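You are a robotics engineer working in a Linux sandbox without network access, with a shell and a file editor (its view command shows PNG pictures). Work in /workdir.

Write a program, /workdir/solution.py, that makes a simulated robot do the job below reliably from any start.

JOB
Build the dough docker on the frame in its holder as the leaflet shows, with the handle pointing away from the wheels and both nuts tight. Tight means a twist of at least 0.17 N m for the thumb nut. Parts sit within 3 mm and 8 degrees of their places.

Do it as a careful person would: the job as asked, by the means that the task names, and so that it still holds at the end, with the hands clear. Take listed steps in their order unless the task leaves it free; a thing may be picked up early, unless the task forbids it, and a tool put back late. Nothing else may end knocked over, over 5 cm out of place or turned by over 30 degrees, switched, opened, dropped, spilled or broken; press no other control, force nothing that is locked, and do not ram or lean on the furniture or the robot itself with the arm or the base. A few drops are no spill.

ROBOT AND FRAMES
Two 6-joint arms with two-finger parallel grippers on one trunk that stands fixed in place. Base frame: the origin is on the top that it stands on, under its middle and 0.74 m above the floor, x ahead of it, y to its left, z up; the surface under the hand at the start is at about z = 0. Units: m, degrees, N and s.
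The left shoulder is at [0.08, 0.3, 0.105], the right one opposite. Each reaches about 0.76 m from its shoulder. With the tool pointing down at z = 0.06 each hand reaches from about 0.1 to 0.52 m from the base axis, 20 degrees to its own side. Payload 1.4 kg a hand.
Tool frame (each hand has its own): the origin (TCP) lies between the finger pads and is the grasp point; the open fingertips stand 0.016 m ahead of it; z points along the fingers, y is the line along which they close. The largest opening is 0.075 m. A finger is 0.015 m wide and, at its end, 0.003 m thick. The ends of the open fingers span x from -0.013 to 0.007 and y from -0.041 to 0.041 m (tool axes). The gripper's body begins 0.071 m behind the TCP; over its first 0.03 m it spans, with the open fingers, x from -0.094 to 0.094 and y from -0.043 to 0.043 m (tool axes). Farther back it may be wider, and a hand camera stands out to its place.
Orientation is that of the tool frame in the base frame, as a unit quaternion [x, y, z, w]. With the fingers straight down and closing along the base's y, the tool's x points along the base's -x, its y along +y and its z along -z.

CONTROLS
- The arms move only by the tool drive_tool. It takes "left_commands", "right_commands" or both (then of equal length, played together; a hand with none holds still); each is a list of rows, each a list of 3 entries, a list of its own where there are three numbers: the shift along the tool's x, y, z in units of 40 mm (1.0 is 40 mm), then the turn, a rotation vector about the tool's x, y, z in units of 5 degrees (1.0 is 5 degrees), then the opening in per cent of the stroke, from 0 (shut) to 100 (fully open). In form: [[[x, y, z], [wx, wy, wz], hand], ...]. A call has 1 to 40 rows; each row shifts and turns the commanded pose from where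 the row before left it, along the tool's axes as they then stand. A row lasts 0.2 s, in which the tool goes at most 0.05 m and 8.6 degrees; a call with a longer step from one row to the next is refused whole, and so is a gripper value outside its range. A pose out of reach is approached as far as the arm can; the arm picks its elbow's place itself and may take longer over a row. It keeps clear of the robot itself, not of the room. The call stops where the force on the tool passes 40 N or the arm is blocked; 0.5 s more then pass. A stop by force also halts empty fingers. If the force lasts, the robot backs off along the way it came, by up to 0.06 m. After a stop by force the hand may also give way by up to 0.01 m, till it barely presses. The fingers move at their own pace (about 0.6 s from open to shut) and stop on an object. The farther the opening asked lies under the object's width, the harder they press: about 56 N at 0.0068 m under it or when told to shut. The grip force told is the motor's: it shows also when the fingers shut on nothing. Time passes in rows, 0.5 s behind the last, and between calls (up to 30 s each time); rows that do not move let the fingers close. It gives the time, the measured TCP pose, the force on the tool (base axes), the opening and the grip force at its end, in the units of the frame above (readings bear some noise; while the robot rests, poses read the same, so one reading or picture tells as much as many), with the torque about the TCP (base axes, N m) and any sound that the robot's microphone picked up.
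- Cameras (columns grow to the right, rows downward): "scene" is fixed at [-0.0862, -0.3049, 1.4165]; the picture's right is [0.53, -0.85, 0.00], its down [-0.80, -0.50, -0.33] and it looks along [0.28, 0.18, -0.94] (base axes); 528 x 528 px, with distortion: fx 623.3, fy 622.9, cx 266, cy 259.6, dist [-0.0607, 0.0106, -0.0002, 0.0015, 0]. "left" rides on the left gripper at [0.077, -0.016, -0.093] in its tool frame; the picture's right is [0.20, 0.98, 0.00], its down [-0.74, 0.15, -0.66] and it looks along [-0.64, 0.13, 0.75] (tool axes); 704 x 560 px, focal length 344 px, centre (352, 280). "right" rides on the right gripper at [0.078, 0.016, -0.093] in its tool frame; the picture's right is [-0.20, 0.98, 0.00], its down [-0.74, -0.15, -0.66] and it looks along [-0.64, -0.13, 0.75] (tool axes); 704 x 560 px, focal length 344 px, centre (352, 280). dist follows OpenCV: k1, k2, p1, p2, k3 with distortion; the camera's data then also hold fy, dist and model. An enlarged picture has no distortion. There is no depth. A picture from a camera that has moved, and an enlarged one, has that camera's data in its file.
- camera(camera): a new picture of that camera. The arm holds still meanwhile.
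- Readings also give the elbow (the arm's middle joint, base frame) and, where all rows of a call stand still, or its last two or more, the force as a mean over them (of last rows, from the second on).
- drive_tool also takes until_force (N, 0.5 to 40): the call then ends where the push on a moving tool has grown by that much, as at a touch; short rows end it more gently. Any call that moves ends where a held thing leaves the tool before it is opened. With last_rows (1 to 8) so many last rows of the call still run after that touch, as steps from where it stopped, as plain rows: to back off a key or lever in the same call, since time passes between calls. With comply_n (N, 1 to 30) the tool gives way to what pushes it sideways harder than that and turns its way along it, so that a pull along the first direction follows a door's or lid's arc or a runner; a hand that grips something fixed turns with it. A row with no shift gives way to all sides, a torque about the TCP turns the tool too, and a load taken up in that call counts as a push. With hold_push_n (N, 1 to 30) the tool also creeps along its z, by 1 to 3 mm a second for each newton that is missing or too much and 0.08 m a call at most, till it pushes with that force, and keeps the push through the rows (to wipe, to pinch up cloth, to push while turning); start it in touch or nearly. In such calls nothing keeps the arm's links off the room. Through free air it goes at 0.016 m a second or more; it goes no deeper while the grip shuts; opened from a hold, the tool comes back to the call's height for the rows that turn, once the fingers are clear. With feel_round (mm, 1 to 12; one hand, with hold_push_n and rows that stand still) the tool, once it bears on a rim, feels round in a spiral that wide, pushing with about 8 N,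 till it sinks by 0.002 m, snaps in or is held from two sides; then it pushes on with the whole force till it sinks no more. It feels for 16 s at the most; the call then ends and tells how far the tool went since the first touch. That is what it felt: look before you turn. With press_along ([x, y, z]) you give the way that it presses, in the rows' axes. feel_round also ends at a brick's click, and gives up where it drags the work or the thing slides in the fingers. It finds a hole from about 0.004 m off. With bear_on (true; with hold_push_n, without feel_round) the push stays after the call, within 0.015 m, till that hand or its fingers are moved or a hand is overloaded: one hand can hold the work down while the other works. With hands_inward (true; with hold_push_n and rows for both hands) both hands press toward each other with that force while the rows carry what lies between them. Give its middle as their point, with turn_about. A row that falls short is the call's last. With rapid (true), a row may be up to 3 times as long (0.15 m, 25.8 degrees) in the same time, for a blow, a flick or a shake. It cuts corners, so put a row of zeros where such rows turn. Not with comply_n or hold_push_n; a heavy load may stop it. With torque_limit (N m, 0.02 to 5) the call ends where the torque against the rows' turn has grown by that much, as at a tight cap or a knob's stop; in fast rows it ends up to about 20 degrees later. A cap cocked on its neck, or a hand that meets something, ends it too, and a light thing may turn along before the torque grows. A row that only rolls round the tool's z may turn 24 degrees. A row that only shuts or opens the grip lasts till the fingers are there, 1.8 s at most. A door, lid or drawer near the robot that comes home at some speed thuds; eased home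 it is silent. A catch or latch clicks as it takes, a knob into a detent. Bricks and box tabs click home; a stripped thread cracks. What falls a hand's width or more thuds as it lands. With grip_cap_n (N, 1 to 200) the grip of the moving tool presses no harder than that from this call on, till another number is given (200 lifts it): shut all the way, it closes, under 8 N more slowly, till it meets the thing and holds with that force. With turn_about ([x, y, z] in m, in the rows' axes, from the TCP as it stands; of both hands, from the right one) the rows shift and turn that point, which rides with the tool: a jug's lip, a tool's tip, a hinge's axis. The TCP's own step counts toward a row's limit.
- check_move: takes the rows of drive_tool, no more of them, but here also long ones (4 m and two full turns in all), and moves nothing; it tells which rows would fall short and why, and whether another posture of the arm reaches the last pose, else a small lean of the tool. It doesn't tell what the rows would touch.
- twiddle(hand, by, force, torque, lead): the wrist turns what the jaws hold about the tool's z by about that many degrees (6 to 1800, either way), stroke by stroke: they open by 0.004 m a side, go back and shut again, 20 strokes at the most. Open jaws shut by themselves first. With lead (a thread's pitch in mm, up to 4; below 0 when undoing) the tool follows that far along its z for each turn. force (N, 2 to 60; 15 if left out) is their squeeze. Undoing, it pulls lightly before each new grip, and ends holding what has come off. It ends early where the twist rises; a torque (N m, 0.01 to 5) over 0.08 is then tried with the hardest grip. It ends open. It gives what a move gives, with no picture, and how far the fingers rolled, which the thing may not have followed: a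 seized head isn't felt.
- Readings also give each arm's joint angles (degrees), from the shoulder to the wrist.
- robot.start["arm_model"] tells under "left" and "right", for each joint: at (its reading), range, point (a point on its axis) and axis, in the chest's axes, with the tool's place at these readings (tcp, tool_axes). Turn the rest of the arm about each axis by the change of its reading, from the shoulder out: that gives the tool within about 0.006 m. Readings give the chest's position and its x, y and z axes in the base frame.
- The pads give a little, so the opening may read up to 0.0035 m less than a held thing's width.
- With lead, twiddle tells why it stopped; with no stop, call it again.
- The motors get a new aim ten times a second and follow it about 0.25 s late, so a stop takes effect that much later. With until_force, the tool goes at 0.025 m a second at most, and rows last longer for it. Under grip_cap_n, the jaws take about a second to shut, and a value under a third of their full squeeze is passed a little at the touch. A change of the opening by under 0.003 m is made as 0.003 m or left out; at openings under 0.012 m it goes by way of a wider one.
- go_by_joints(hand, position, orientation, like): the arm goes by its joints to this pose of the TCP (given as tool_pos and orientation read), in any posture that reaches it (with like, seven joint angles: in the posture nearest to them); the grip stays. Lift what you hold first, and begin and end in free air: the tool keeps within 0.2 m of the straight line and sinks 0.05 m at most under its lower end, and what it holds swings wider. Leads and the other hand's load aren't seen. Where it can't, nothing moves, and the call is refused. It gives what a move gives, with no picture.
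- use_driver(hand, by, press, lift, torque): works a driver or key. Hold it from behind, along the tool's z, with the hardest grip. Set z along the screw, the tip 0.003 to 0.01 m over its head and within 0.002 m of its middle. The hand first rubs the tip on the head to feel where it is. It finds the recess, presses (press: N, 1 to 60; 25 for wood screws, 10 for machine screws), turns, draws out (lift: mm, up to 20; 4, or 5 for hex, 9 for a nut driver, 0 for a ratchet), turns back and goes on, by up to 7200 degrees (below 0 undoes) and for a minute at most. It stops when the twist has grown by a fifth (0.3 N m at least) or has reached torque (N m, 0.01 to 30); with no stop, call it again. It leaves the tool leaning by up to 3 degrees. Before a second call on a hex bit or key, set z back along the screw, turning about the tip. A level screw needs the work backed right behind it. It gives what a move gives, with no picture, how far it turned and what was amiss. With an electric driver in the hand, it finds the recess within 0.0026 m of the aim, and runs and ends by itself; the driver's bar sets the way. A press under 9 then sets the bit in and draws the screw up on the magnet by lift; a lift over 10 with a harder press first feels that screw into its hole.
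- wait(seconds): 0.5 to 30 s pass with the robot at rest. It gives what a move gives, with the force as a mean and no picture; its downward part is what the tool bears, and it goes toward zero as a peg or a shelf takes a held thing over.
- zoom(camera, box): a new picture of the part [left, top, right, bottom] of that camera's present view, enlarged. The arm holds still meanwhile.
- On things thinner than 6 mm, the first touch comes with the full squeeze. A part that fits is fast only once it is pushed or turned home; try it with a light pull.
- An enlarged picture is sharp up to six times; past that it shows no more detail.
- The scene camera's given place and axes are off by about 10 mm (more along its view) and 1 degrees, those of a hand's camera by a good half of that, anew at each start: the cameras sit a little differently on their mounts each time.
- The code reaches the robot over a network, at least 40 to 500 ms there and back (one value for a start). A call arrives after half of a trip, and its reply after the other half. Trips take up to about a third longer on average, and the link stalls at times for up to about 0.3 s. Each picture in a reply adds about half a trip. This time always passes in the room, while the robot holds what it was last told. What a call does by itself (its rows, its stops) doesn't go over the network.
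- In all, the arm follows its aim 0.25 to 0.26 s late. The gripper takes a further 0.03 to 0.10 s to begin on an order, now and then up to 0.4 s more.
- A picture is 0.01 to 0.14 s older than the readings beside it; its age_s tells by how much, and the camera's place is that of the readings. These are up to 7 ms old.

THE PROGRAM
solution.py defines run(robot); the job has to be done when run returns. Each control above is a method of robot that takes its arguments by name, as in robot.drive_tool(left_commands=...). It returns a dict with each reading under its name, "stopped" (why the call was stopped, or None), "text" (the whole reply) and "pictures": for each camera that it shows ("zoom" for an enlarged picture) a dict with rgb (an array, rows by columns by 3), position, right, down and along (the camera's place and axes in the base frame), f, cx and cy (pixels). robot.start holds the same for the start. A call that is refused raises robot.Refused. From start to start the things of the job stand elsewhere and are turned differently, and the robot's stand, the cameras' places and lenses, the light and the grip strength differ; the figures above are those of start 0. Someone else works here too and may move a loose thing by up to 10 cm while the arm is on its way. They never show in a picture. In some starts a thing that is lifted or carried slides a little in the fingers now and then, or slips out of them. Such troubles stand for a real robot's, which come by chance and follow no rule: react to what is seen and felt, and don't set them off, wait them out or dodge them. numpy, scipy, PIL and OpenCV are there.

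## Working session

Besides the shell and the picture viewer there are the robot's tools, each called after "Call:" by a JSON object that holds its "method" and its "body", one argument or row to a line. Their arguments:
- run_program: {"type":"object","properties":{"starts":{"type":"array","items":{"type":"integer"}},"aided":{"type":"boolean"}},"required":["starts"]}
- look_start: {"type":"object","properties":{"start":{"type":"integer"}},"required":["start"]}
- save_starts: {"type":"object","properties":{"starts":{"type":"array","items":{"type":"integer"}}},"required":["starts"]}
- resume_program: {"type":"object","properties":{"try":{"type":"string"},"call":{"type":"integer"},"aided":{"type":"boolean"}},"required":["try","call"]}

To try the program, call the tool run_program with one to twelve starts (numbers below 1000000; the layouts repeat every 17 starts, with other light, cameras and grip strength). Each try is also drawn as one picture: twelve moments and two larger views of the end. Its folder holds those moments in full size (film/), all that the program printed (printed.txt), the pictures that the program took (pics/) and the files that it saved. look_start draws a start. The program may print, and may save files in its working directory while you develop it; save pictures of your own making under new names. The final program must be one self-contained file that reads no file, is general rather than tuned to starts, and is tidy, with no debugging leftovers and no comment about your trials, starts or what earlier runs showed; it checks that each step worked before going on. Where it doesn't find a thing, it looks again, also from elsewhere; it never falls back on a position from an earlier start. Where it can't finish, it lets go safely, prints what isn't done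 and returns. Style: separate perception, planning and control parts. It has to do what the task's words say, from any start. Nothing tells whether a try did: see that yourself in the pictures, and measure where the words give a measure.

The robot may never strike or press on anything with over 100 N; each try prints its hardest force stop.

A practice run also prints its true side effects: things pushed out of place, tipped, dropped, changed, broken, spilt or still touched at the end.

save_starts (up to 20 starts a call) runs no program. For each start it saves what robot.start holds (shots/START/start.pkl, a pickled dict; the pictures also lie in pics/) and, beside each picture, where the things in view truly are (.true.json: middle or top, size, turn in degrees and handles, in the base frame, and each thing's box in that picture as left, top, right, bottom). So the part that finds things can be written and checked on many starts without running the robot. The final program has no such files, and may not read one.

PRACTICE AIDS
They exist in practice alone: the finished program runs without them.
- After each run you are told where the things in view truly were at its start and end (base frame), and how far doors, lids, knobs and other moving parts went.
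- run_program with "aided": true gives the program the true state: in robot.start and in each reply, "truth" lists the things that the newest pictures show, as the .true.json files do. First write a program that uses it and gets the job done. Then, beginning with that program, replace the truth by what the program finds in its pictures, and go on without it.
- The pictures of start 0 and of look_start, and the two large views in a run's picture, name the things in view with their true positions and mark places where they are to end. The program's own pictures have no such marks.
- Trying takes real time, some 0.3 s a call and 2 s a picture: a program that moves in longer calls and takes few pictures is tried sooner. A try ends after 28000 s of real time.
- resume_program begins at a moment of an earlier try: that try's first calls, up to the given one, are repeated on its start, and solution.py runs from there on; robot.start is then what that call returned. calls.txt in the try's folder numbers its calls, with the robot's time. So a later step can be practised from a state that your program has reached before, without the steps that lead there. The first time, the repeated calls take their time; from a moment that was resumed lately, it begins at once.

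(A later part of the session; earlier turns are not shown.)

```bash
cd /workdir/runs; ls 035_start180/film; ls 035_start180/pics | wc -l; ls 035_start180/pics | grep png | awk 'NR%1==0' | tr '\n' ' ' | cut -c1-3500; echo; awk '$2>430 && $2<720' 035_start180/calls.txt | awk '{printf "%s:%s:%s ", $1,$2,$4}' | cut -c1-5000
```

```text
00_0s.png
01_35s.png
02_106s.png
03_155s.png
04_216s.png
05_299s.png
06_464s.png
07_641s.png
08_795s.png
09_945s.png
10_1181s.png
11_1364s.png
522
000_left.png 000_right.png 000_scene.png 002_zoom.png 003_left.png 005_zoom.png 006_left.png 008_zoom.png 009_right.png 012_zoom.png 013_right.png 014_left.png 017_left.png 021_left.png 024_left.png 028_left.png 031_left.png 035_left.png 036_right.png 039_right.png 042_right.png 046_right.png 049_right.png 053_right.png 056_right.png 063_zoom.png 064_left.png 067_zoom.png 068_left.png 072_zoom.png 073_left.png 076_zoom.png 077_left.png 081_zoom.png 082_left.png 088_zoom.png 089_right.png 093_zoom.png 094_right.png 097_zoom.png 098_right.png 102_zoom.png 103_right.png 106_zoom.png 107_right.png 114_zoom.png 116_zoom.png 119_zoom.png 123_zoom.png 125_zoom.png 129_zoom.png 133_zoom.png 138_zoom.png 143_zoom.png 145_zoom.png 149_zoom.png 152_zoom.png 155_zoom.png 158_zoom.png 163_zoom.png 169_zoom.png 171_zoom.png 177_zoom.png 182_zoom.png 184_zoom.png 186_zoom.png 189_zoom.png 193_zoom.png 195_zoom.png 200_zoom.png 203_zoom.png 209_zoom.png 214_zoom.png 217_zoom.png 220_zoom.png 223_zoom.png 225_zoom.png 229_zoom.png 232_zoom.png 237_zoom.png 242_zoom.png 246_left.png 249_zoom.png 252_zoom.png 256_zoom.png 259_zoom.png 261_zoom.png 265_zoom.png 269_zoom.png 271_zoom.png 275_zoom.png 280_zoom.png 282_zoom.png 286_zoom.png 289_zoom.png 292_zoom.png 297_zoom.png 300_zoom.png 304_zoom.png 309_zoom.png 312_zoom.png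 315_zoom.png 318_zoom.png 320_zoom.png 323_zoom.png 327_zoom.png 331_zoom.png 338_zoom.png 340_zoom.png 343_zoom.png 346_zoom.png 348_zoom.png 353_zoom.png 356_zoom.png 359_zoom.png 362_zoom.png 368_zoom.png 370_zoom.png 374_zoom.png 377_zoom.png 379_zoom.png 384_zoom.png 387_zoom.png 390_zoom.png 397_zoom.png 399_zoom.png 403_zoom.png 406_zoom.png 408_zoom.png 411_zoom.png 417_zoom.png 423_zoom.png 427_zoom.png 428_right.png 430_zoom.png 431_right.png 435_zoom.png 438_zoom.png 447_zoom.png 448_left.png 450_zoom.png 451_left.png 455_zoom.png 456_left.png 464_left.png 467_zoom.png 468_left.png 470_zoom.png 471_left.png 474_zoom.png 480_left.png 485_zoom.png 486_right.png 489_zoom.png 490_right.png 496_zoom.png 502_zoom.png 503_zoom.png 505_zoom.png 506_zoom.png 509_zoom.png 512_zoom.png 515_zoom.png 518_zoom.png 519_zoom.png 524_zoom.png 530_zoom.png 533_zoom.png 539_zoom.png 542_zoom.png 544_zoom.png 550_zoom.png 553_zoom.png 557_zoom.png 563_zoom.png 565_zoom.png 568_zoom.png 576_right.png 579_right.png 584_zoom.png 586_zoom.png 592_zoom.png 598_zoom.png 599_zoom.png 601_zoom.png 602_zoom.png 605_zoom.png 606_zoom.png 608_zoom.png 609_zoom.png 611_zoom.png 612_zoom.png 614_zoom.png 615_zoom.png 618_zoom.png 619_zoom.png 622_zoom.png 631_zoom.png 634_zoom.png 640_zoom.png 645_zoom.png 646_zoom.png 648_zoom.png 649_zoom.png 654_zoom.png 655_zoom.png 661_zoom.png 663_zoom.png 667_zoom.png 672_zoom.png 676_zoom.png 680_zoom.png 684_zoom.png 688_zoom.png 690_zoom.png 694_zoom.png 698_zoom.png 702_zoom.png 707_zoom.png 711_zoom.png 714_zoom.png 716_zoom.png 720_zoom.png 725_zoom.png 729_zoom.png 733_zoom.png 737_zoom.png 741_zoom.png 743_zoom.png 747_zoom.png 765_zoom.png 767_zoom.png 770_zoom.png 774_zoom.png 780_zoom.png 781_zoom.png 783_zoom.png 784_zoom.png 787_zoom.png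 788_zoom.png 793_zoom.png 795_zoom.png 799_zoom.png 804_zoom.png 808_zoom.png 812_zoom.png 816_zoom.png 819_zoom.png 822_zoom.png 826_zoom.png 830_zoom.png 834_zoom.png 838_zoom.png 843_zoom.png 846_zoom.png 848_zoom.png 852_zoom.png 856_zoom.png 860_zoom.png 865_zoom.png 888_zoom.png 

367:430.1:drive_tool 368:430.2:zoom 369:432.1:drive_tool 370:432.3:zoom 371:433.6:drive_tool 372:435.1:drive_tool 373:435.2:zoom 374:436.6:drive_tool 375:437.4:drive_tool 376:438.3:drive_tool 377:439.5:drive_tool 378:439.7:zoom 379:441.7:drive_tool 380:443.1:drive_tool 381:444.6:drive_tool 382:446.1:drive_tool 383:447.1:drive_tool 384:447.2:zoom 385:449.8:drive_tool 386:454.1:check_move 387:457.4:drive_tool 388:457.5:zoom 389:457.7:camera 390:460.0:drive_tool 391:460.2:zoom 392:460.4:camera 393:462.1:drive_tool 394:463.6:drive_tool 395:463.7:zoom 396:464.1:check_move 397:469.0:drive_tool 398:469.1:zoom 399:470.7:drive_tool 400:472.0:drive_tool 401:473.3:drive_tool 402:474.7:drive_tool 403:475.2:check_move 404:479.4:drive_tool 405:479.6:check_move 406:483.8:drive_tool 407:484.0:zoom 408:484.2:camera 409:485.4:drive_tool 410:485.6:zoom 411:485.8:camera 412:487.9:drive_tool 413:488.7:drive_tool 414:488.9:zoom 415:489.1:camera 416:490.1:drive_tool 417:490.9:drive_tool 418:491.8:drive_tool 419:493.2:drive_tool 420:496.1:drive_tool 421:496.6:check_move 422:498.8:drive_tool 423:498.9:camera 424:504.8:check_move 425:506.5:drive_tool 426:506.6:zoom 427:506.8:camera 428:508.8:drive_tool 429:508.9:zoom 430:509.1:camera 431:510.9:drive_tool 432:512.4:drive_tool 433:512.5:zoom 434:512.9:check_move 435:515.5:drive_tool 436:515.9:check_move 437:518.9:drive_tool 438:519.1:camera 439:521.8:check_move 440:525.4:drive_tool 441:525.5:check_move 442:531.6:drive_tool 443:531.8:zoom 444:532.0:camera 445:534.1:drive_tool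 446:534.9:drive_tool 447:535.1:zoom 448:535.3:camera 449:536.2:drive_tool 450:537.1:drive_tool 451:537.9:drive_tool 452:539.4:drive_tool 453:540.8:drive_tool 454:541.0:zoom 455:541.3:check_move 456:544.4:drive_tool 457:544.5:check_move 458:548.8:drive_tool 459:548.9:zoom 460:549.6:zoom 461:551.6:drive_tool 462:551.8:zoom 463:552.3:zoom 464:554.1:drive_tool 465:555.5:drive_tool 466:555.7:zoom 467:556.4:check_move 468:560.5:drive_tool 469:560.6:zoom 470:561.6:check_move 471:565.6:drive_tool 472:565.8:zoom 473:567.5:drive_tool 474:568.7:drive_tool 475:568.9:zoom 476:569.6:zoom 477:571.9:drive_tool 478:573.4:drive_tool 479:574.4:drive_tool 480:574.5:zoom 481:576.8:drive_tool 482:577.0:check_move 483:581.4:drive_tool 484:582.6:check_move 485:585.8:drive_tool 486:586.0:zoom 487:588.0:drive_tool 488:588.8:drive_tool 489:588.9:zoom 490:589.9:drive_tool 491:591.0:drive_tool 492:591.8:drive_tool 493:593.2:drive_tool 494:594.6:drive_tool 495:594.8:zoom 496:595.2:check_move 497:598.2:drive_tool 498:598.4:zoom 499:600.4:drive_tool 500:600.5:zoom 501:602.0:drive_tool 502:602.9:drive_tool 503:603.8:drive_tool 504:605.2:drive_tool 505:605.4:zoom 506:606.9:drive_tool 507:608.2:drive_tool 508:608.3:zoom 509:610.3:drive_tool 510:611.6:drive_tool 511:612.6:drive_tool 512:612.7:zoom 513:615.1:drive_tool 514:615.5:check_move 515:619.7:drive_tool 516:619.9:check_move 517:626.2:drive_tool 518:626.3:zoom 519:627.5:drive_tool 520:627.6:zoom 521:629.5:drive_tool 522:630.4:drive_tool 523:630.5:zoom 524:632.1:drive_tool 525:634.2:drive_tool 526:634.8:check_move 527:641.1:drive_tool 528:641.2:check_move 529:645.7:drive_tool 530:645.8:camera 531:649.8:check_move 532:651.8:drive_tool 533:652.0:camera 534:654.4:check_move 535:658.0:drive_tool 536:658.2:check_move 537:664.2:drive_tool 538:664.4:zoom 539:666.2:drive_tool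 540:666.4:zoom 541:667.4:drive_tool 542:668.2:drive_tool 543:669.0:drive_tool 544:670.5:drive_tool 545:671.9:drive_tool 546:672.0:zoom 547:672.4:check_move 548:675.4:drive_tool 549:675.6:check_move 550:679.4:drive_tool 551:679.6:zoom 552:680.3:zoom 553:682.5:drive_tool 554:682.6:zoom 555:683.4:zoom 556:685.2:drive_tool 557:686.5:drive_tool 558:686.6:zoom 559:687.4:zoom 560:693.2:drive_tool 561:693.3:zoom 562:694.1:zoom 563:695.9:drive_tool 564:696.1:zoom 565:696.8:zoom 566:698.8:drive_tool 567:698.9:zoom 568:699.7:zoom 569:701.7:drive_tool 570:703.1:drive_tool 571:703.2:zoom 572:704.0:zoom 573:706.4:drive_tool 574:707.7:drive_tool 575:707.9:zoom 576:709.9:drive_tool 577:710.1:check_move 578:713.9:drive_tool 579:714.4:check_move 580:719.4:drive_tool 581:719.6:check_move 
```

```bash
cd /workdir/dev; grep -n "has lost\|left the tool" src/*.py; cat src/m_job.py
```

```text
src/k_pick.py:18:                print(f"the {hand.side} hand has lost a {hand.held.name}")
# =============================================================================
# Control: the job
# =============================================================================
class Job:
    def __init__(self, robot):
        self.crew = Crew(robot)
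        self.survey = Survey(self.crew)
        self.picker = Picker(self.crew, self.survey)

    @property
    def steps_left(self):
        return leaflet_steps()[len(self.crew.scene.mounted):]

    def build(self):
        if not self.crew.scene.things():  # DBG
            self.survey.look_round()
        while self.steps_left:
            checkpoint(self, "step")  # DBG
            self.do(self.steps_left[0])
        self.survey.inspect()

    def do(self, step):
        for _ in range(ATTEMPTS):
            try:
                self.picker.clear_way(self.steps_left)
                hand, goal = self.picker.fetch(step)
                (Screwing if step.kind is NUT else Mounting)(self.crew, hand, step, goal).run()
            except Setback as setback:
                print(f"{step}: {setback}")
                note("SETBACK", setback)  # DBG
            if step not in self.steps_left:
                return
        raise Unfinished(f"{ATTEMPTS} attempts have failed")

    def leave(self):
        """Sets down what is still held, and takes both hands clear."""
        for hand in self.crew.hands:
            try:
                if self.picker.holder() is hand:
                    self.picker.set_down(hand)
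                self.crew.park(hand)
            except Setback as setback:
                print(f"the {hand.side} hand is not clear: {setback}")


def run(robot):
    job = Job(robot)
    job = begin(robot)  # DBG
    try:
        job.build()
        print("The dough docker is built, and both nuts are tight.")
    except (Setback, Unfinished) as trouble:
        print(f"Stopped: {trouble}. Not done: {'; '.join(map(str, job.steps_left)) or 'the last check'}.")
    job.leave()
```

```bash
cd /workdir/dev; cat src/k_pick.py
```

```text
# =============================================================================
# Control: fetching a part
# =============================================================================
GRIP_FORCE = 25
MOST_PLANS = 80
LEEWAY = 3 * MM * np.array([(0, 0, 0), (1, 0, 0), (0, 1, 0), (-1, 0, 0), (0, -1, 0)])


class Picker:
    def __init__(self, crew, survey):
        self.crew, self.scene, self.survey = crew, crew.scene, survey
        self.picked = np.eye(4)      # the tool's pose at the last grip

    def holder(self):
        """The hand that holds a part, if one does; a part that has left the fingers is noted as lost."""
        for hand in self.crew.hands:
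            if hand.held and not hand.holding:
                print(f"the {hand.side} hand has lost a {hand.held.name}")
                self.scene.lost_near, hand.held = hand.tool[:3, 3], None
        return next((hand for hand in self.crew.hands if hand.held), None)

    def fetch(self, step):
        """Gets the step's part into a hand by a grip that can seat it: that hand, and the seated part's pose."""
        for _ in range(8):
            hand = self.holder()
            if hand and hand.held is step.kind:
                for margin in (3, 1):
                    seats, cost = mount_costs(self.crew.room(hand, True, margin), step, inverse(hand.hold)[None])
                    note("seat", ht(seats[0] @ inverse(hand.hold)), cost[0])  # DBG
                    if cost[0] < 60:
                        return hand, seats[0]
            if hand:
                self.set_down(hand)
            self.move(step)
        raise Setback("no grip is found that can seat it")

    def clear_way(self, steps):
        """Sets aside the parts that these steps would shut in."""
        for _ in range(4):
            if self.holder():
                return
            if self.scene.lost_near is not None:
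                self.survey.search()
            found = shut_in(self.crew.rooms(), steps)
            if found is None:
                return
            self.move(found[1], aside=found[0])

    def move(self, step, aside=None):
        """Takes up a part for the step, or the one that is to go aside, and sets it down again if the plan says so."""
        hand, transfer, out = self.approach(step, aside)
        if self.take(hand, transfer, out) and transfer.stop is not None:
            self.set_down(hand, transfer.stop)

    def parts(self, kind):
        return [thing for thing in self.scene.loose if thing.kind is kind]

    def approach(self, step, aside):
        """Plans the next move of a part and brings the open hand over it: the hand, the plan and the way out."""
        if self.scene.lost_near is not None or not self.parts(step.kind):
            self.survey.search()
        things = [aside] if aside else self.parts(step.kind)
        if not things:
            raise Unfinished(f"no {step.kind.name} is to be seen")
        for margin in (3, 1):
            for _ in range(MOST_PLANS):
                transfer = plan_transfer(self.crew.rooms(margin), things, step, bool(aside))
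                if transfer is None:
                    break
                hand = self.crew.hand_of(transfer.arm)
                out = ways_out(self.crew.room(hand, True, margin), transfer.thing, transfer.pick[None])[0][0]
                note("PLAN", step, hand.side, transfer.thing.pose[:2, 3] / MM, ht(transfer.pick), round(transfer.cost, 1), transfer.stop is None, margin, out / MM)  # DBG
                self.crew.park(self.crew.other(hand))
                hand.asked = step.kind.width + FINGER_PLAY
                nearby = [shifted(transfer.pick, shift) for shift in LEEWAY]
                way = self.crew.way(hand, shifted(transfer.pick, out), nearby)
                if way is not None:
                    hand.travel(way)
                    return hand, transfer, out
                hand.shunned.append(transfer.pick)
        for hand in self.crew.hands:
            hand.shunned.clear()
        self.forget(things[0])
        raise Setback(f"no hand can take the {step.kind.name} where it is thought to lie")

    def forget(self, thing):
        self.scene.loose.remove(thing)
        self.scene.lost_near = thing.middle

    def sight(self, hand, thing, reach):
        """Looks at a loose part from close by; tells how far it is from where it was believed to be."""
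        shot = hand.look(thing.middle, 2.5 if thing.kind.length < 50 else 1.5, wide=thing.kind is HANDLE)
        seen, support = sight_part(shot, thing, reach)
        note("sight", thing.kind.name, round(support, 2), (seen - thing.pose)[:3, 3] / MM, versus(thing.kind, seen))  # DBG
        if support < LEAST_CLOSE_SUPPORT[thing.kind]:
            self.forget(thing)
            self.scene.misses.append(thing.middle)
            raise Setback(f"the {thing.kind.name} is not where it was seen")
        off, thing.pose = distance(seen, thing.pose) + 0.2 * MM * turn_between(seen, thing.pose), seen
        return off

    def take(self, hand, transfer, out):
        """Goes down on the part, grips it and lifts it; tells if it did, for a closer look may call for a new plan."""
        thing, kind = transfer.thing, transfer.thing.kind
        grasp = inverse(thing.pose) @ transfer.pick
        try:
            for _ in range(3):
                off = self.sight(hand, thing, 25 * MM)
                room = self.crew.room(hand, margin=0.5)
                if np.isinf(room.cost(raised(thing.pose @ grasp, MM)[None], hand.asked, thing)[0]):
                    hand.shunned.append(transfer.pick)
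                    return False
                if off < 4 * MM:
                    break
                hand.glide(shifted(thing.pose @ grasp, out))
            hand.settle(thing.pose @ grasp, 1.5 * MM, tries=2)
            self.sight(hand, thing, 6 * MM)
            if distance(hand.tool, thing.pose @ grasp) > 1.8 * MM:
                hand.settle(thing.pose @ grasp, 1.2 * MM)
            self.grip(hand, thing, thing.pose @ grasp @ inverse(transfer.grip))
        except Setback:
            hand.shunned.append(transfer.pick)
            hand.open_to(kind.width + FINGER_PLAY)
            hand.shift(out * (hand.tool[2, 3] < transfer.pick[2, 3] + out[2] / 2))
            raise
        hand.shift(out)
        see_held(hand, hand.look(hand.tool[:3, 3], 3 if kind.length < 50 else 1.7))
        return True

    def grip(self, hand, thing, place):
        hand.open_to(0, GRIP_FORCE)
        hand.held, hand.hold, self.picked = thing.kind, inverse(hand.tool) @ place, hand.tool
        hand.hold[1, 3] -= carried(hand.hold, thing.kind.solids[0].pose[:3, 3] * (0, 0, 1))[1]
        note("gripped", hand.opening, hand.reply[hand.side + "_grip_force"])  # DBG
        if not hand.holding:
            hand.held = None
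            self.forget(thing)
            raise Setback(f"the fingers did not close on the {thing.kind.name}")
        self.scene.loose.remove(thing)

    def set_down(self, hand, wish=None):
        """Sets the held part down: at the wished pose if it can, else upright, else as it lay."""
        kind, grip, room = hand.held, inverse(hand.hold), self.crew.room(hand, margin=1)
        as_it_lay = (self.picked @ hand.hold)[:3, :3]
        places = [*resting_places(room, kind, grip)[:15], *resting_places(room, kind, grip, as_it_lay)[:15]]
        if wish is not None and np.isfinite(room.cost(raised(wish @ grip, 3 * MM)[None], kind.width)[0]):
            places.insert(0, wish)
        for place in places:
            way = self.crew.way(hand, raised(place @ grip, HOVER), [place @ grip])
            if way is not None:
                hand.travel(way)
                see_held(hand, hand.look(hand.tool[:3, 3], 3 if kind.length < 50 else 1.7))
                hand.glide(raised(place @ inverse(hand.hold), 6 * MM))
                hand.press(raised(place @ inverse(hand.hold), -MM), 0.15)
                hand.open_to(kind.width + RELEASE_PLAY)
                hand.held = None
                if lean_of(place) < 5:
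                    self.scene.loose.append(Thing(kind, place))
                else:
                    self.scene.lost_near = place[:3, 3]
                    hand.press(hand.tool @ pose(-20 * MM * UP))
                hand.rise(HOVER)
                return
        raise Setback(f"there is no place to set the {kind.name} down")


def see_held(hand, shot):
    """Finds how the part sits in the fingers now."""
    fit = find_held(hand.held, shot.view, inverse(hand.arm.camera_in_tool), hand.hold)
    hold = hand.arm.camera_in_tool @ fit.pose
    note("held", round(fit.support, 2), fit.count, drift(hand.hold, hold)[:3] / MM, np.degrees(drift(hand.hold, hold)[3:]), versus(hand.held, shot.camera @ fit.pose))  # DBG
    if fit.support > 0.25:
        hand.hold = hold
    return fit
```

```bash
cd /workdir/dev; cat show.py; P=/workdir/runs/035_start180/pics; python3 show.py /tmp/s180a.png 5 0.4 0 $P/423_zoom.png $P/427_zoom.png $P/428_right.png $P/431_right.png $P/435_zoom.png $P/438_zoom.png $P/447_zoom.png $P/448_left.png $P/451_left.png $P/455_zoom.png $P/456_left.png $P/464_left.png $P/467_zoom.png $P/468_left.png $P/471_left.png $P/474_zoom.png $P/480_left.png $P/485_zoom.png $P/486_right.png $P/490_right.png
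```

```text
import sys,pickle,cv2,numpy as np
def load(f):
    if f.endswith('.pkl'): return pickle.load(open(f,'rb'))['rgb'][:,:,::-1].copy()
    return cv2.imread(f)
def sheet(files,out,cols=3,scale=1.0,flip=False):
    ims=[]
    for f in files:
        im=load(f) if isinstance(f,str) else f[1]
        if flip: im=im[::-1,::-1].copy()
        if im.shape[:2]!=(560,704):
            k=min(560/im.shape[0],704/im.shape[1]); im=cv2.resize(im,None,fx=k,fy=k); c=np.zeros((560,704,3),np.uint8); c[:im.shape[0],:im.shape[1]]=im[:560,:704]; im=c
        im=cv2.resize(im,None,fx=scale,fy=scale,interpolation=cv2.INTER_AREA)
        cv2.putText(im,(f if isinstance(f,str) else f[0]).split('/')[-1][:40],(4,14),0,.5,(0,255,255),1); ims.append(im)
    while len(ims)%cols: ims.append(ims[0]*0)
    cv2.imwrite(out,np.vstack([np.hstack(ims[i:i+cols]) for i in range(0,len(ims),cols)]))
if __name__=='__main__':
    sheet(sys.argv[5:],sys.argv[1],int(sys.argv[2]),float(sys.argv[3]),int(sys.argv[4]))
```

View /tmp/s180a.png

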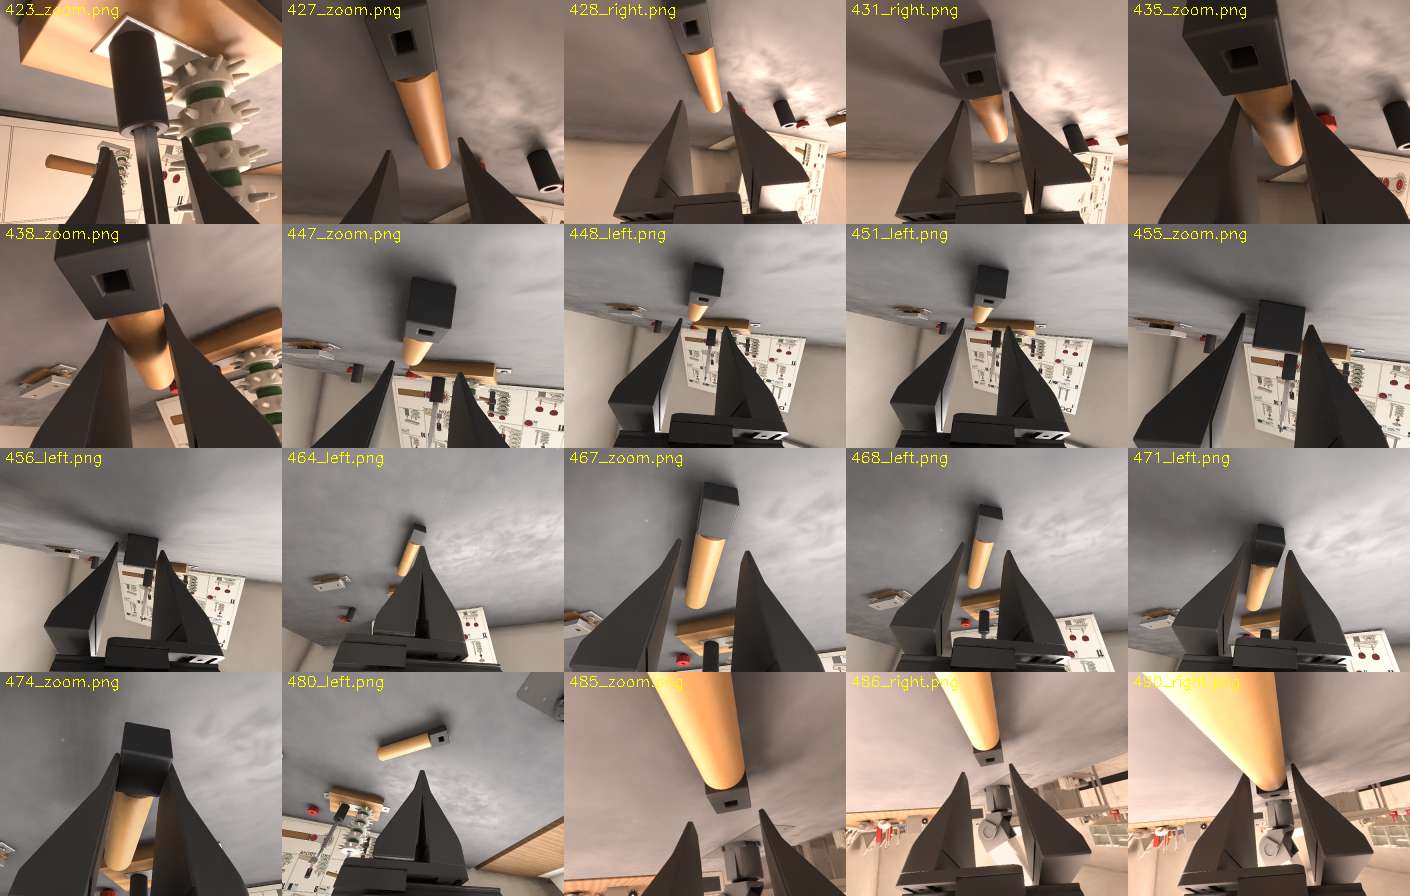

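```bash
cd /workdir/dev; P=/workdir/runs/035_start180/pics; python3 show.py /tmp/s180b.png 5 0.4 0 $P/557_zoom.png $P/563_zoom.png $P/565_zoom.png $P/568_zoom.png $P/576_right.png $P/579_right.png $P/584_zoom.png $P/586_zoom.png $P/592_zoom.png $P/598_zoom.png; ls /workdir/runs/035_start186/pics | grep png | grep -v zoom | tr '\n' ' '
```

```text
000_left.png 000_right.png 000_scene.png 003_left.png 006_left.png 010_right.png 013_right.png 014_left.png 018_left.png 021_left.png 025_left.png 029_left.png 032_left.png 036_left.png 037_right.png 040_right.png 044_right.png 047_right.png 051_right.png 054_right.png 058_right.png 066_left.png 070_left.png 075_left.png 080_left.png 084_left.png 092_right.png 097_right.png 102_right.png 107_right.png 111_right.png 425_right.png 428_right.png 445_left.png 448_left.png 452_left.png 460_left.png 464_left.png 467_left.png 
```

View /tmp/s180b.png

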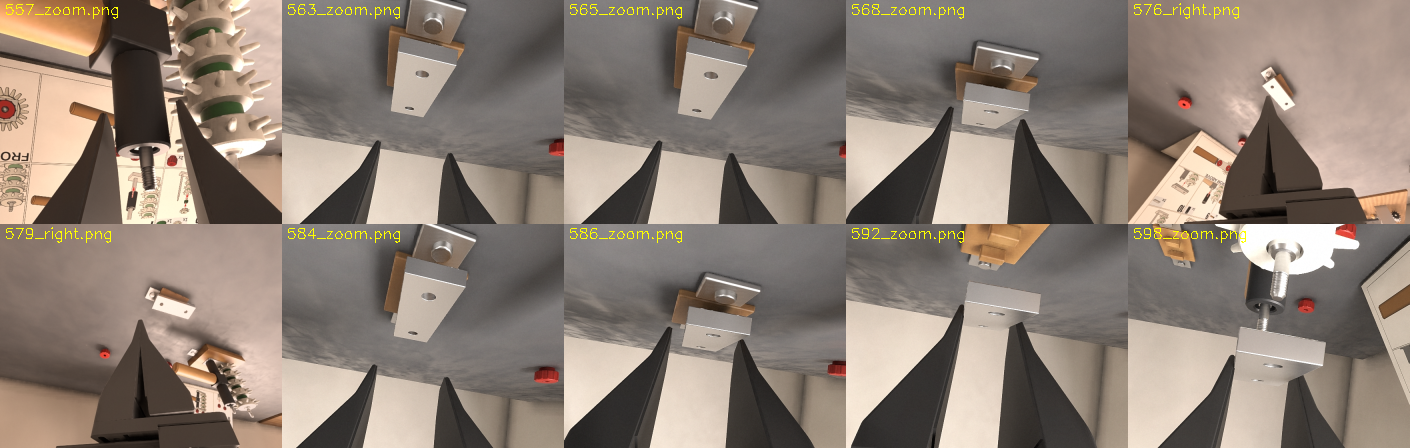

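```bash
cd /workdir/dev; P=/workdir/runs/035_start180/pics; for n in 427_zoom 447_zoom 485_zoom 557_zoom 563_zoom 568_zoom 576_right 584_zoom 586_zoom; do echo $n $(cat $P/$n.json | tr -d '\n ' | cut -c1-330); done; P=/workdir/runs/035_start186/pics; ls $P | grep png | awk -F_ '$1>=420 && $1<=500' | tr '\n' ' '; python3 show.py /tmp/s186a.png 5 0.4 0 $(ls $P/*.png | awk -F/ '{split($NF,a,"_"); if (a[1]>=428 && a[1]<=492) print}' | head -20)
```

```text
427_zoom {"position":[0.3837,-0.4775,0.1238],"right":[-0.5264,0.85,0.0221],"down":[0.3891,0.2178,0.8951],"along":[0.756,0.4797,-0.4454],"f":517.0,"cx":355.8,"cy":420.3,"age_s":0.032}
447_zoom {"position":[0.1077,0.0678,0.078],"right":[0.3713,0.9093,-0.188],"down":[0.1233,0.1524,0.9806],"along":[0.9203,-0.3872,-0.0555],"f":517.0,"cx":364.8,"cy":408.3,"age_s":0.05}
485_zoom {"position":[0.2601,0.0158,0.0923],"right":[-0.859,-0.5072,0.0693],"down":[-0.0522,0.2215,0.9737],"along":[-0.5092,0.8329,-0.2168],"f":515.9,"cx":404.4,"cy":419.4,"age_s":0.03}
557_zoom {"position":[0.3501,-0.0968,0.1723],"right":[-0.5246,0.8448,0.1051],"down":[0.2845,0.0575,0.9569],"along":[0.8024,0.532,-0.2706],"f":688.8,"cx":354.0,"cy":348.0,"age_s":0.046}
563_zoom {"position":[0.3259,-0.0983,0.0859],"right":[0.982,0.1336,-0.1335],"down":[0.1339,0.0058,0.991],"along":[0.1331,-0.991,-0.0122],"f":517.0,"cx":334.7,"cy":420.3,"age_s":0.036}
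568_zoom {"position":[0.3255,-0.1049,0.0475],"right":[0.985,0.1145,-0.1289],"down":[0.1298,-0.0004,0.9915],"along":[0.1135,-0.9934,-0.0153],"f":515.7,"cx":356.5,"cy":335.4,"age_s":0.028}
576_right {"position":[0.2773,-0.3673,0.261],"right":[-0.8604,0.5079,-0.0408],"down":[0.3465,0.6419,0.684],"along":[0.3736,0.5744,-0.7283],"f":344.4,"cx":352.0,"cy":280.0,"age_s":0.047}
584_zoom {"position":[0.3143,-0.1011,0.086],"right":[0.9683,0.2053,-0.1424],"down":[0.1441,0.0068,0.9896],"along":[0.2041,-0.9786,-0.023],"f":517.0,"cx":325.7,"cy":420.3,"age_s":0.032}
586_zoom {"position":[0.3155,-0.1005,0.0467],"right":[0.9692,0.2019,-0.1415],"down":[0.1434,0.0051,0.9896],"along":[0.2005,-0.9794,-0.024],"f":515.9,"cx":358.0,"cy":325.7,"age_s":0.05}
420_zoom.png 424_zoom.png 425_right.png 427_zoom.png 428_right.png 431_zoom.png 434_zoom.png 444_zoom.png 445_left.png 447_zoom.png 448_left.png 451_zoom.png 452_left.png 460_left.png 463_zoom.png 464_left.png 466_zoom.png 467_left.png 470_zoom.png 475_zoom.png 476_zoom.png 478_zoom.png 479_zoom.png 485_zoom.png 486_zoom.png 490_zoom.png 491_zoom.png 495_zoom.png 
```

View /tmp/s186a.png

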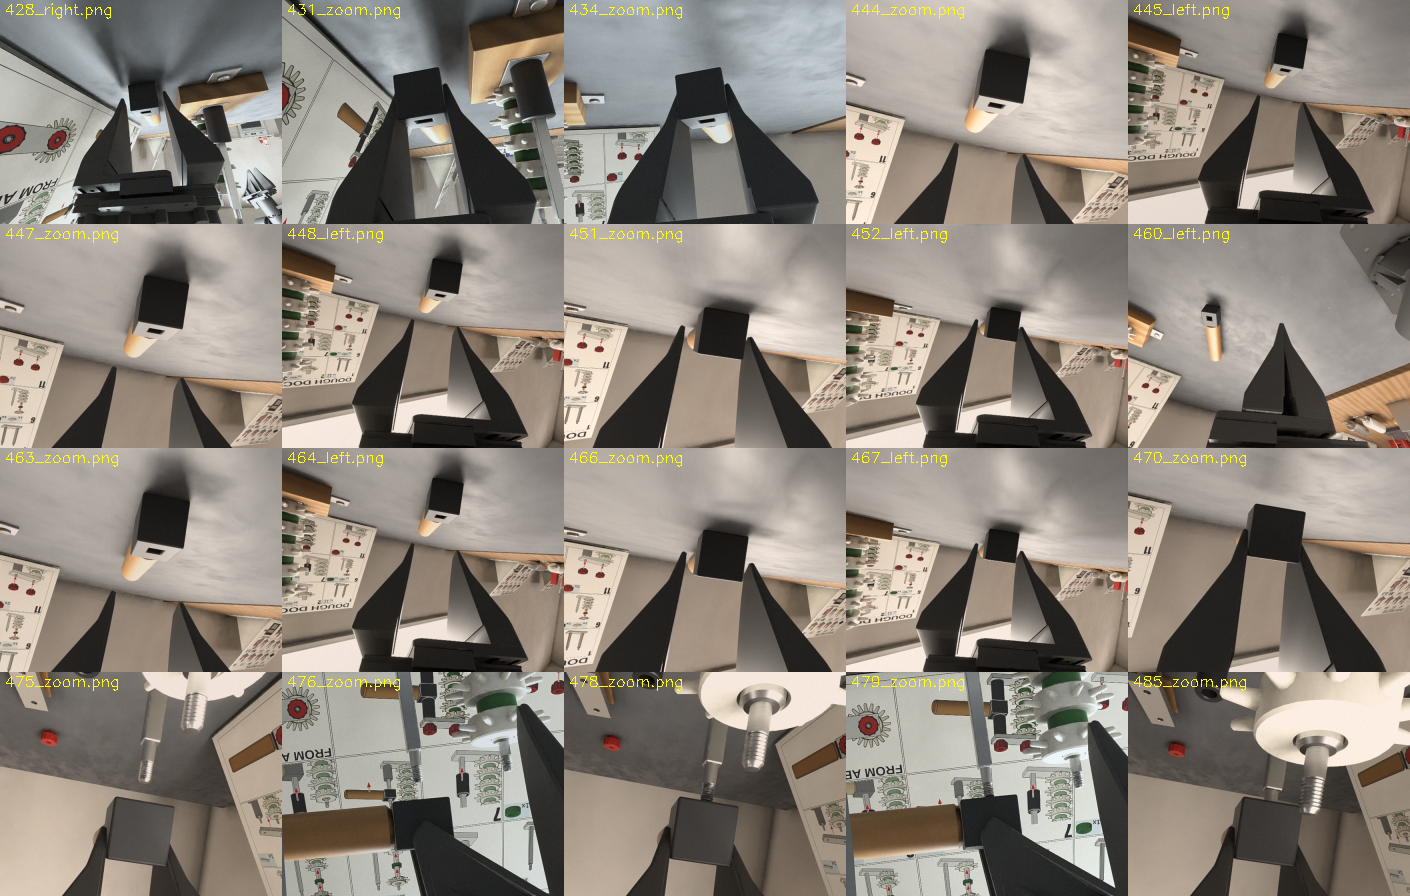

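```bash
cd /workdir/runs; grep -l "left the tool" */printed.txt | while read f; do echo $f; grep "left the tool" $f | cut -c1-120; done; ls -d 0[23]*_start* | wc -l; cd /workdir/dev; cat src/c_things.py | head -150
```

```text
020_start0/printed.txt
handle on the square post, 43 mm up: stopped in row 6 (right hand): the held thing left the tool; the commanded pose is 
035_start180/printed.txt
handle on the square post, 43 mm up: stopped in row 4 (left hand): the held thing left the tool; the commanded pose is n
handle on the square post, 43 mm up: stopped in row 6 (left hand): the held thing left the tool; the commanded pose is n
top link on both studs, 112 mm up: stopped in row 4 (left hand): the held thing left the tool; the commanded pose is now
035_start186/printed.txt
handle on the square post, 43 mm up: stopped in row 4 (left hand): the held thing left the tool; the commanded pose is n
69
# =============================================================================
# The things of the job (millimetres); each stands on its origin, its bore along z
# =============================================================================
ROUND_POST, SQUARE_POST = -26.0, 26.0     # along the frame's x
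PLATE_TOP, SHOULDER, STUD_TOP = 21.0, 133.0, 150.0
REST_HEIGHT = 12.0                        # of the block that the top link lies on
TABLE_END = 600.0                         # from the holder, to either side
LEAFLET_WIDTH, LEAFLET_LENGTH, LEAFLET_LEAN = 420.0, 325.0, 36.0


@dataclass(frozen=True)
class Solid:
    """What the planner keeps clear of: a box whose sides are widened by a radius."""
    pose: np.ndarray
    half: np.ndarray
    radius: float = 0.0

    def at(self, T):
        return Solid(T @ self.pose, self.half, self.radius)

    def distances(self, points):
        out = np.abs((points - self.pose[:3, 3]) @ self.pose[:3, :3]) - self.half
        side = np.hypot(np.maximum(out[..., 0], 0), np.maximum(out[..., 1], 0)) - self.radius
        ends = out[..., 2]
        return np.hypot(np.maximum(side, 0), np.maximum(ends, 0)) + np.minimum(np.maximum(side, ends), 0)


def box(low, high):
    return Solid(pose(np.add(low, high) / 2 * MM), np.subtract(high, low) / 2 * MM)


def cylinder(radius, bottom, top, x=0.0):
    return Solid(pose((x * MM, 0, (bottom + top) / 2 * MM)), UP * (top - bottom) / 2 * MM, radius * MM)


def tube_shape(radius, height, bore, chamfer=0.8):
    shape = Shape()
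    shape.lathe([(0, 0), (radius - chamfer, 0), (radius, chamfer), (radius, height - chamfer),
                 (radius - chamfer, height), (bore + chamfer, height), (bore, height - chamfer), (bore, 0)], 1.2)
    shape.drum(radius - 0.4, 0, height - chamfer)
    return shape


def wheel_shape(spikes=True):
    shape = tube_shape(17.95, 14, 6.25)
    for out in direction(np.arange(0.0, 360 * spikes, 36)):
        side = np.cross(UP, out)
        shape.rod(18.5 * out + 7 * UP, 27.2 * out + 7 * UP, 2.46, 1.47, 2)
        shape.line(28 * out + 7 * UP - 0.6 * side, 28 * out + 7 * UP + 0.6 * side, UP, out)
    return shape


def nut_shape():
    shape = Shape()
    shape.lathe([(0, 0), (7.85, 0), (8.25, 0.4), (8.25, 5), (10.8, 5), (11.4, 5.6), (11.4, 5.7)], 0.9)
    shape.lathe([(11.4, 16), (11.4, 16.1), (10.7, 16.8), (3.85, 16.8), (3.05, 16), (3.05, 0)], 0.9)
    shape.rod(6 * UP, 15.5 * UP, 11.8, 11.8, 0.9)
    shape.drum(11.4, 5.3, 16.1)
    shape.drum(8, 0.3, 5.3)
    return shape


def handle_shape():
    shape = Shape()
    shape.block((-13.85, -13, 0), (17.8, 13, 26), 1.2, 1.5)
    for out in direction(np.arange(0.0, 360, 90)):
        side = 4.5 * np.cross(UP, out)
        for face, height in ((-UP, 0), (UP, 26)):
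            shape.line(4.9 * out - side + height * UP, 4.9 * out + side + height * UP, face, face, 0.8)
    wood = Shape()
    wood.lathe([(11.3, 18), (12.85, 19.5), (12.85, 121.8), (10.8, 123.9), (0, 123.9)], 2)
    wood.drum(12.5, 19.5, 121.8)
    return shape.add(wood, pose(13 * MM * UP, turn([0, 90, 0])))


def link_shape():
    shape = Shape()
    shape.block((-40, -14, 0), (40, 14, 8), 1.5, 0.4)
    hole = Shape()
    hole.lathe([(4.6, 8), (3.6, 8), (3.6, 0)], 0.8)
    for x in (ROUND_POST, SQUARE_POST):
        shape.add(hole, pose((x * MM, 0, 0)))
    return shape


def frame_shape():
    shape = Shape()
    shape.block((-39.85, -13.85, 13), (39.85, 13.85, 20.8), 2)
    shape.block((SQUARE_POST - 4.1, -4.1, PLATE_TOP), (SQUARE_POST + 4.1, 4.1, SHOULDER - 0.3), 1.5, 1.3)
    post = Shape()
    post.lathe([(5.91, PLATE_TOP), (5.91, SHOULDER - 1.3), (4.7, SHOULDER - 0.1), (2.93, SHOULDER - 0.1),
                (2.93, SHOULDER)], 1.5)
    post.drum(5.9, PLATE_TOP, SHOULDER - 1.3)
    shape.add(post, pose((ROUND_POST * MM, 0, 0)))
    stud = Shape()
    stud.lathe([(2.92, SHOULDER + 0.5), (2.9, STUD_TOP - 1), (1.9, STUD_TOP), (0, STUD_TOP)], 0.8)
    stud.drum(2.9, SHOULDER, STUD_TOP - 1)
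    for x in (ROUND_POST, SQUARE_POST):
        shape.add(stud, pose((x * MM, 0, 0)))
    return shape


def holder_shape():
    shape = Shape()
    shape.block((-65.15, -40.15, 0), (65.15, 40.15, 20.25), 3, 1)
    return shape


@lru_cache(maxsize=32)
def finger_shape(opening):
    """Both fingers in the tool's axes at that opening (mm)."""
    shape = Shape()
    x, y, z = np.eye(3)
    for out in (y, -y):
        def at(*corner):
            return corner[0] * x + (opening / 2 + corner[1]) * out + corner[2] * z
        shape.line(at(7, 1.8, 15), at(7.7, 6.4, -13.3), x, out, 1)
        shape.line(at(7.7, 6.4, -13.3), at(8.2, 20.5, -48), x, out, 1.5)
        shape.line(at(7, 0, 15), at(7.7, 0.4, -13.3), x, -out, 1)
        shape.line(at(7.7, 0.4, -13.3), at(8.2, 2.5, -48), x, -out, 3)
        shape.line(at(-7.4, 0, 16), at(6, 0, 16), -out, z, 1)
        shape.line(at(-7.4, 0, 15.5), at(-40, 1, -25), -out, -x, 1.5)
        shape.line(at(6.7, 0.6, 15.7), at(6.7, 1.2, 15.7), x, z, 0.4)
        knee = [(7.7, 0.6, -13.3), (7.7, 6.4, -13.3), (-30, 0.8, -13.3), (-30, 6.4, -13.3)]
        shape.solid([at(*c) for c in knee + [(7, 0, 16), (7, 1.8, 16), (-7.4, 0, 16), (-7.4, 1.8, 16)]])
        shape.solid([at(*c) for c in knee + [(8.2, 2.8, -48), (8.2, 20.5, -48), (-55, 4.5, -48), (-55, 20.5, -48)]])
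    shape.solid(box_corners((-95, -55, -90), (12, 55, -48)))
    return shape


@dataclass(frozen=True, eq=False)
class Kind:
    name: str
    shape: Shape
    tint: str
    length: float
    height: float
    width: float          # where the fingers take it
    solids: tuple
    spin: float           # the least turn about z that leaves it alike; 0 if any does
    sites: tuple          # where it is taken: x of the grip, height of the fingers' lowest corner, roll about x, cost


WHEEL = Kind("wheel", wheel_shape(), "white", 40, 14, 36, (cylinder(18, 0, 14), cylinder(28.5, 4.5, 9.5)), 36,
             ((0, 7.0, 0, 0),))
RING = Kind("spacer ring", tube_shape(11.45, 10, 6.3), "green", 23, 10, 23, (cylinder(11.5, 0, 10),), 0,
            ((0, 1.8, 0, 0), (0, 4.0, 0, 4)))
SLEEVE = Kind("sleeve", tube_shape(11.4, 43, 5.95), "black", 30, 43, 23, (cylinder(11.5, 0, 43),), 0,
              ((0, 16.0, 0, 0), (0, 28.0, 0, 0)))
NUT = Kind("thumb nut", nut_shape(), "red", 24, 17, 23.5, (cylinder(12, 0, 17),), 0, ((0, 4.0, 0, 0),))
```

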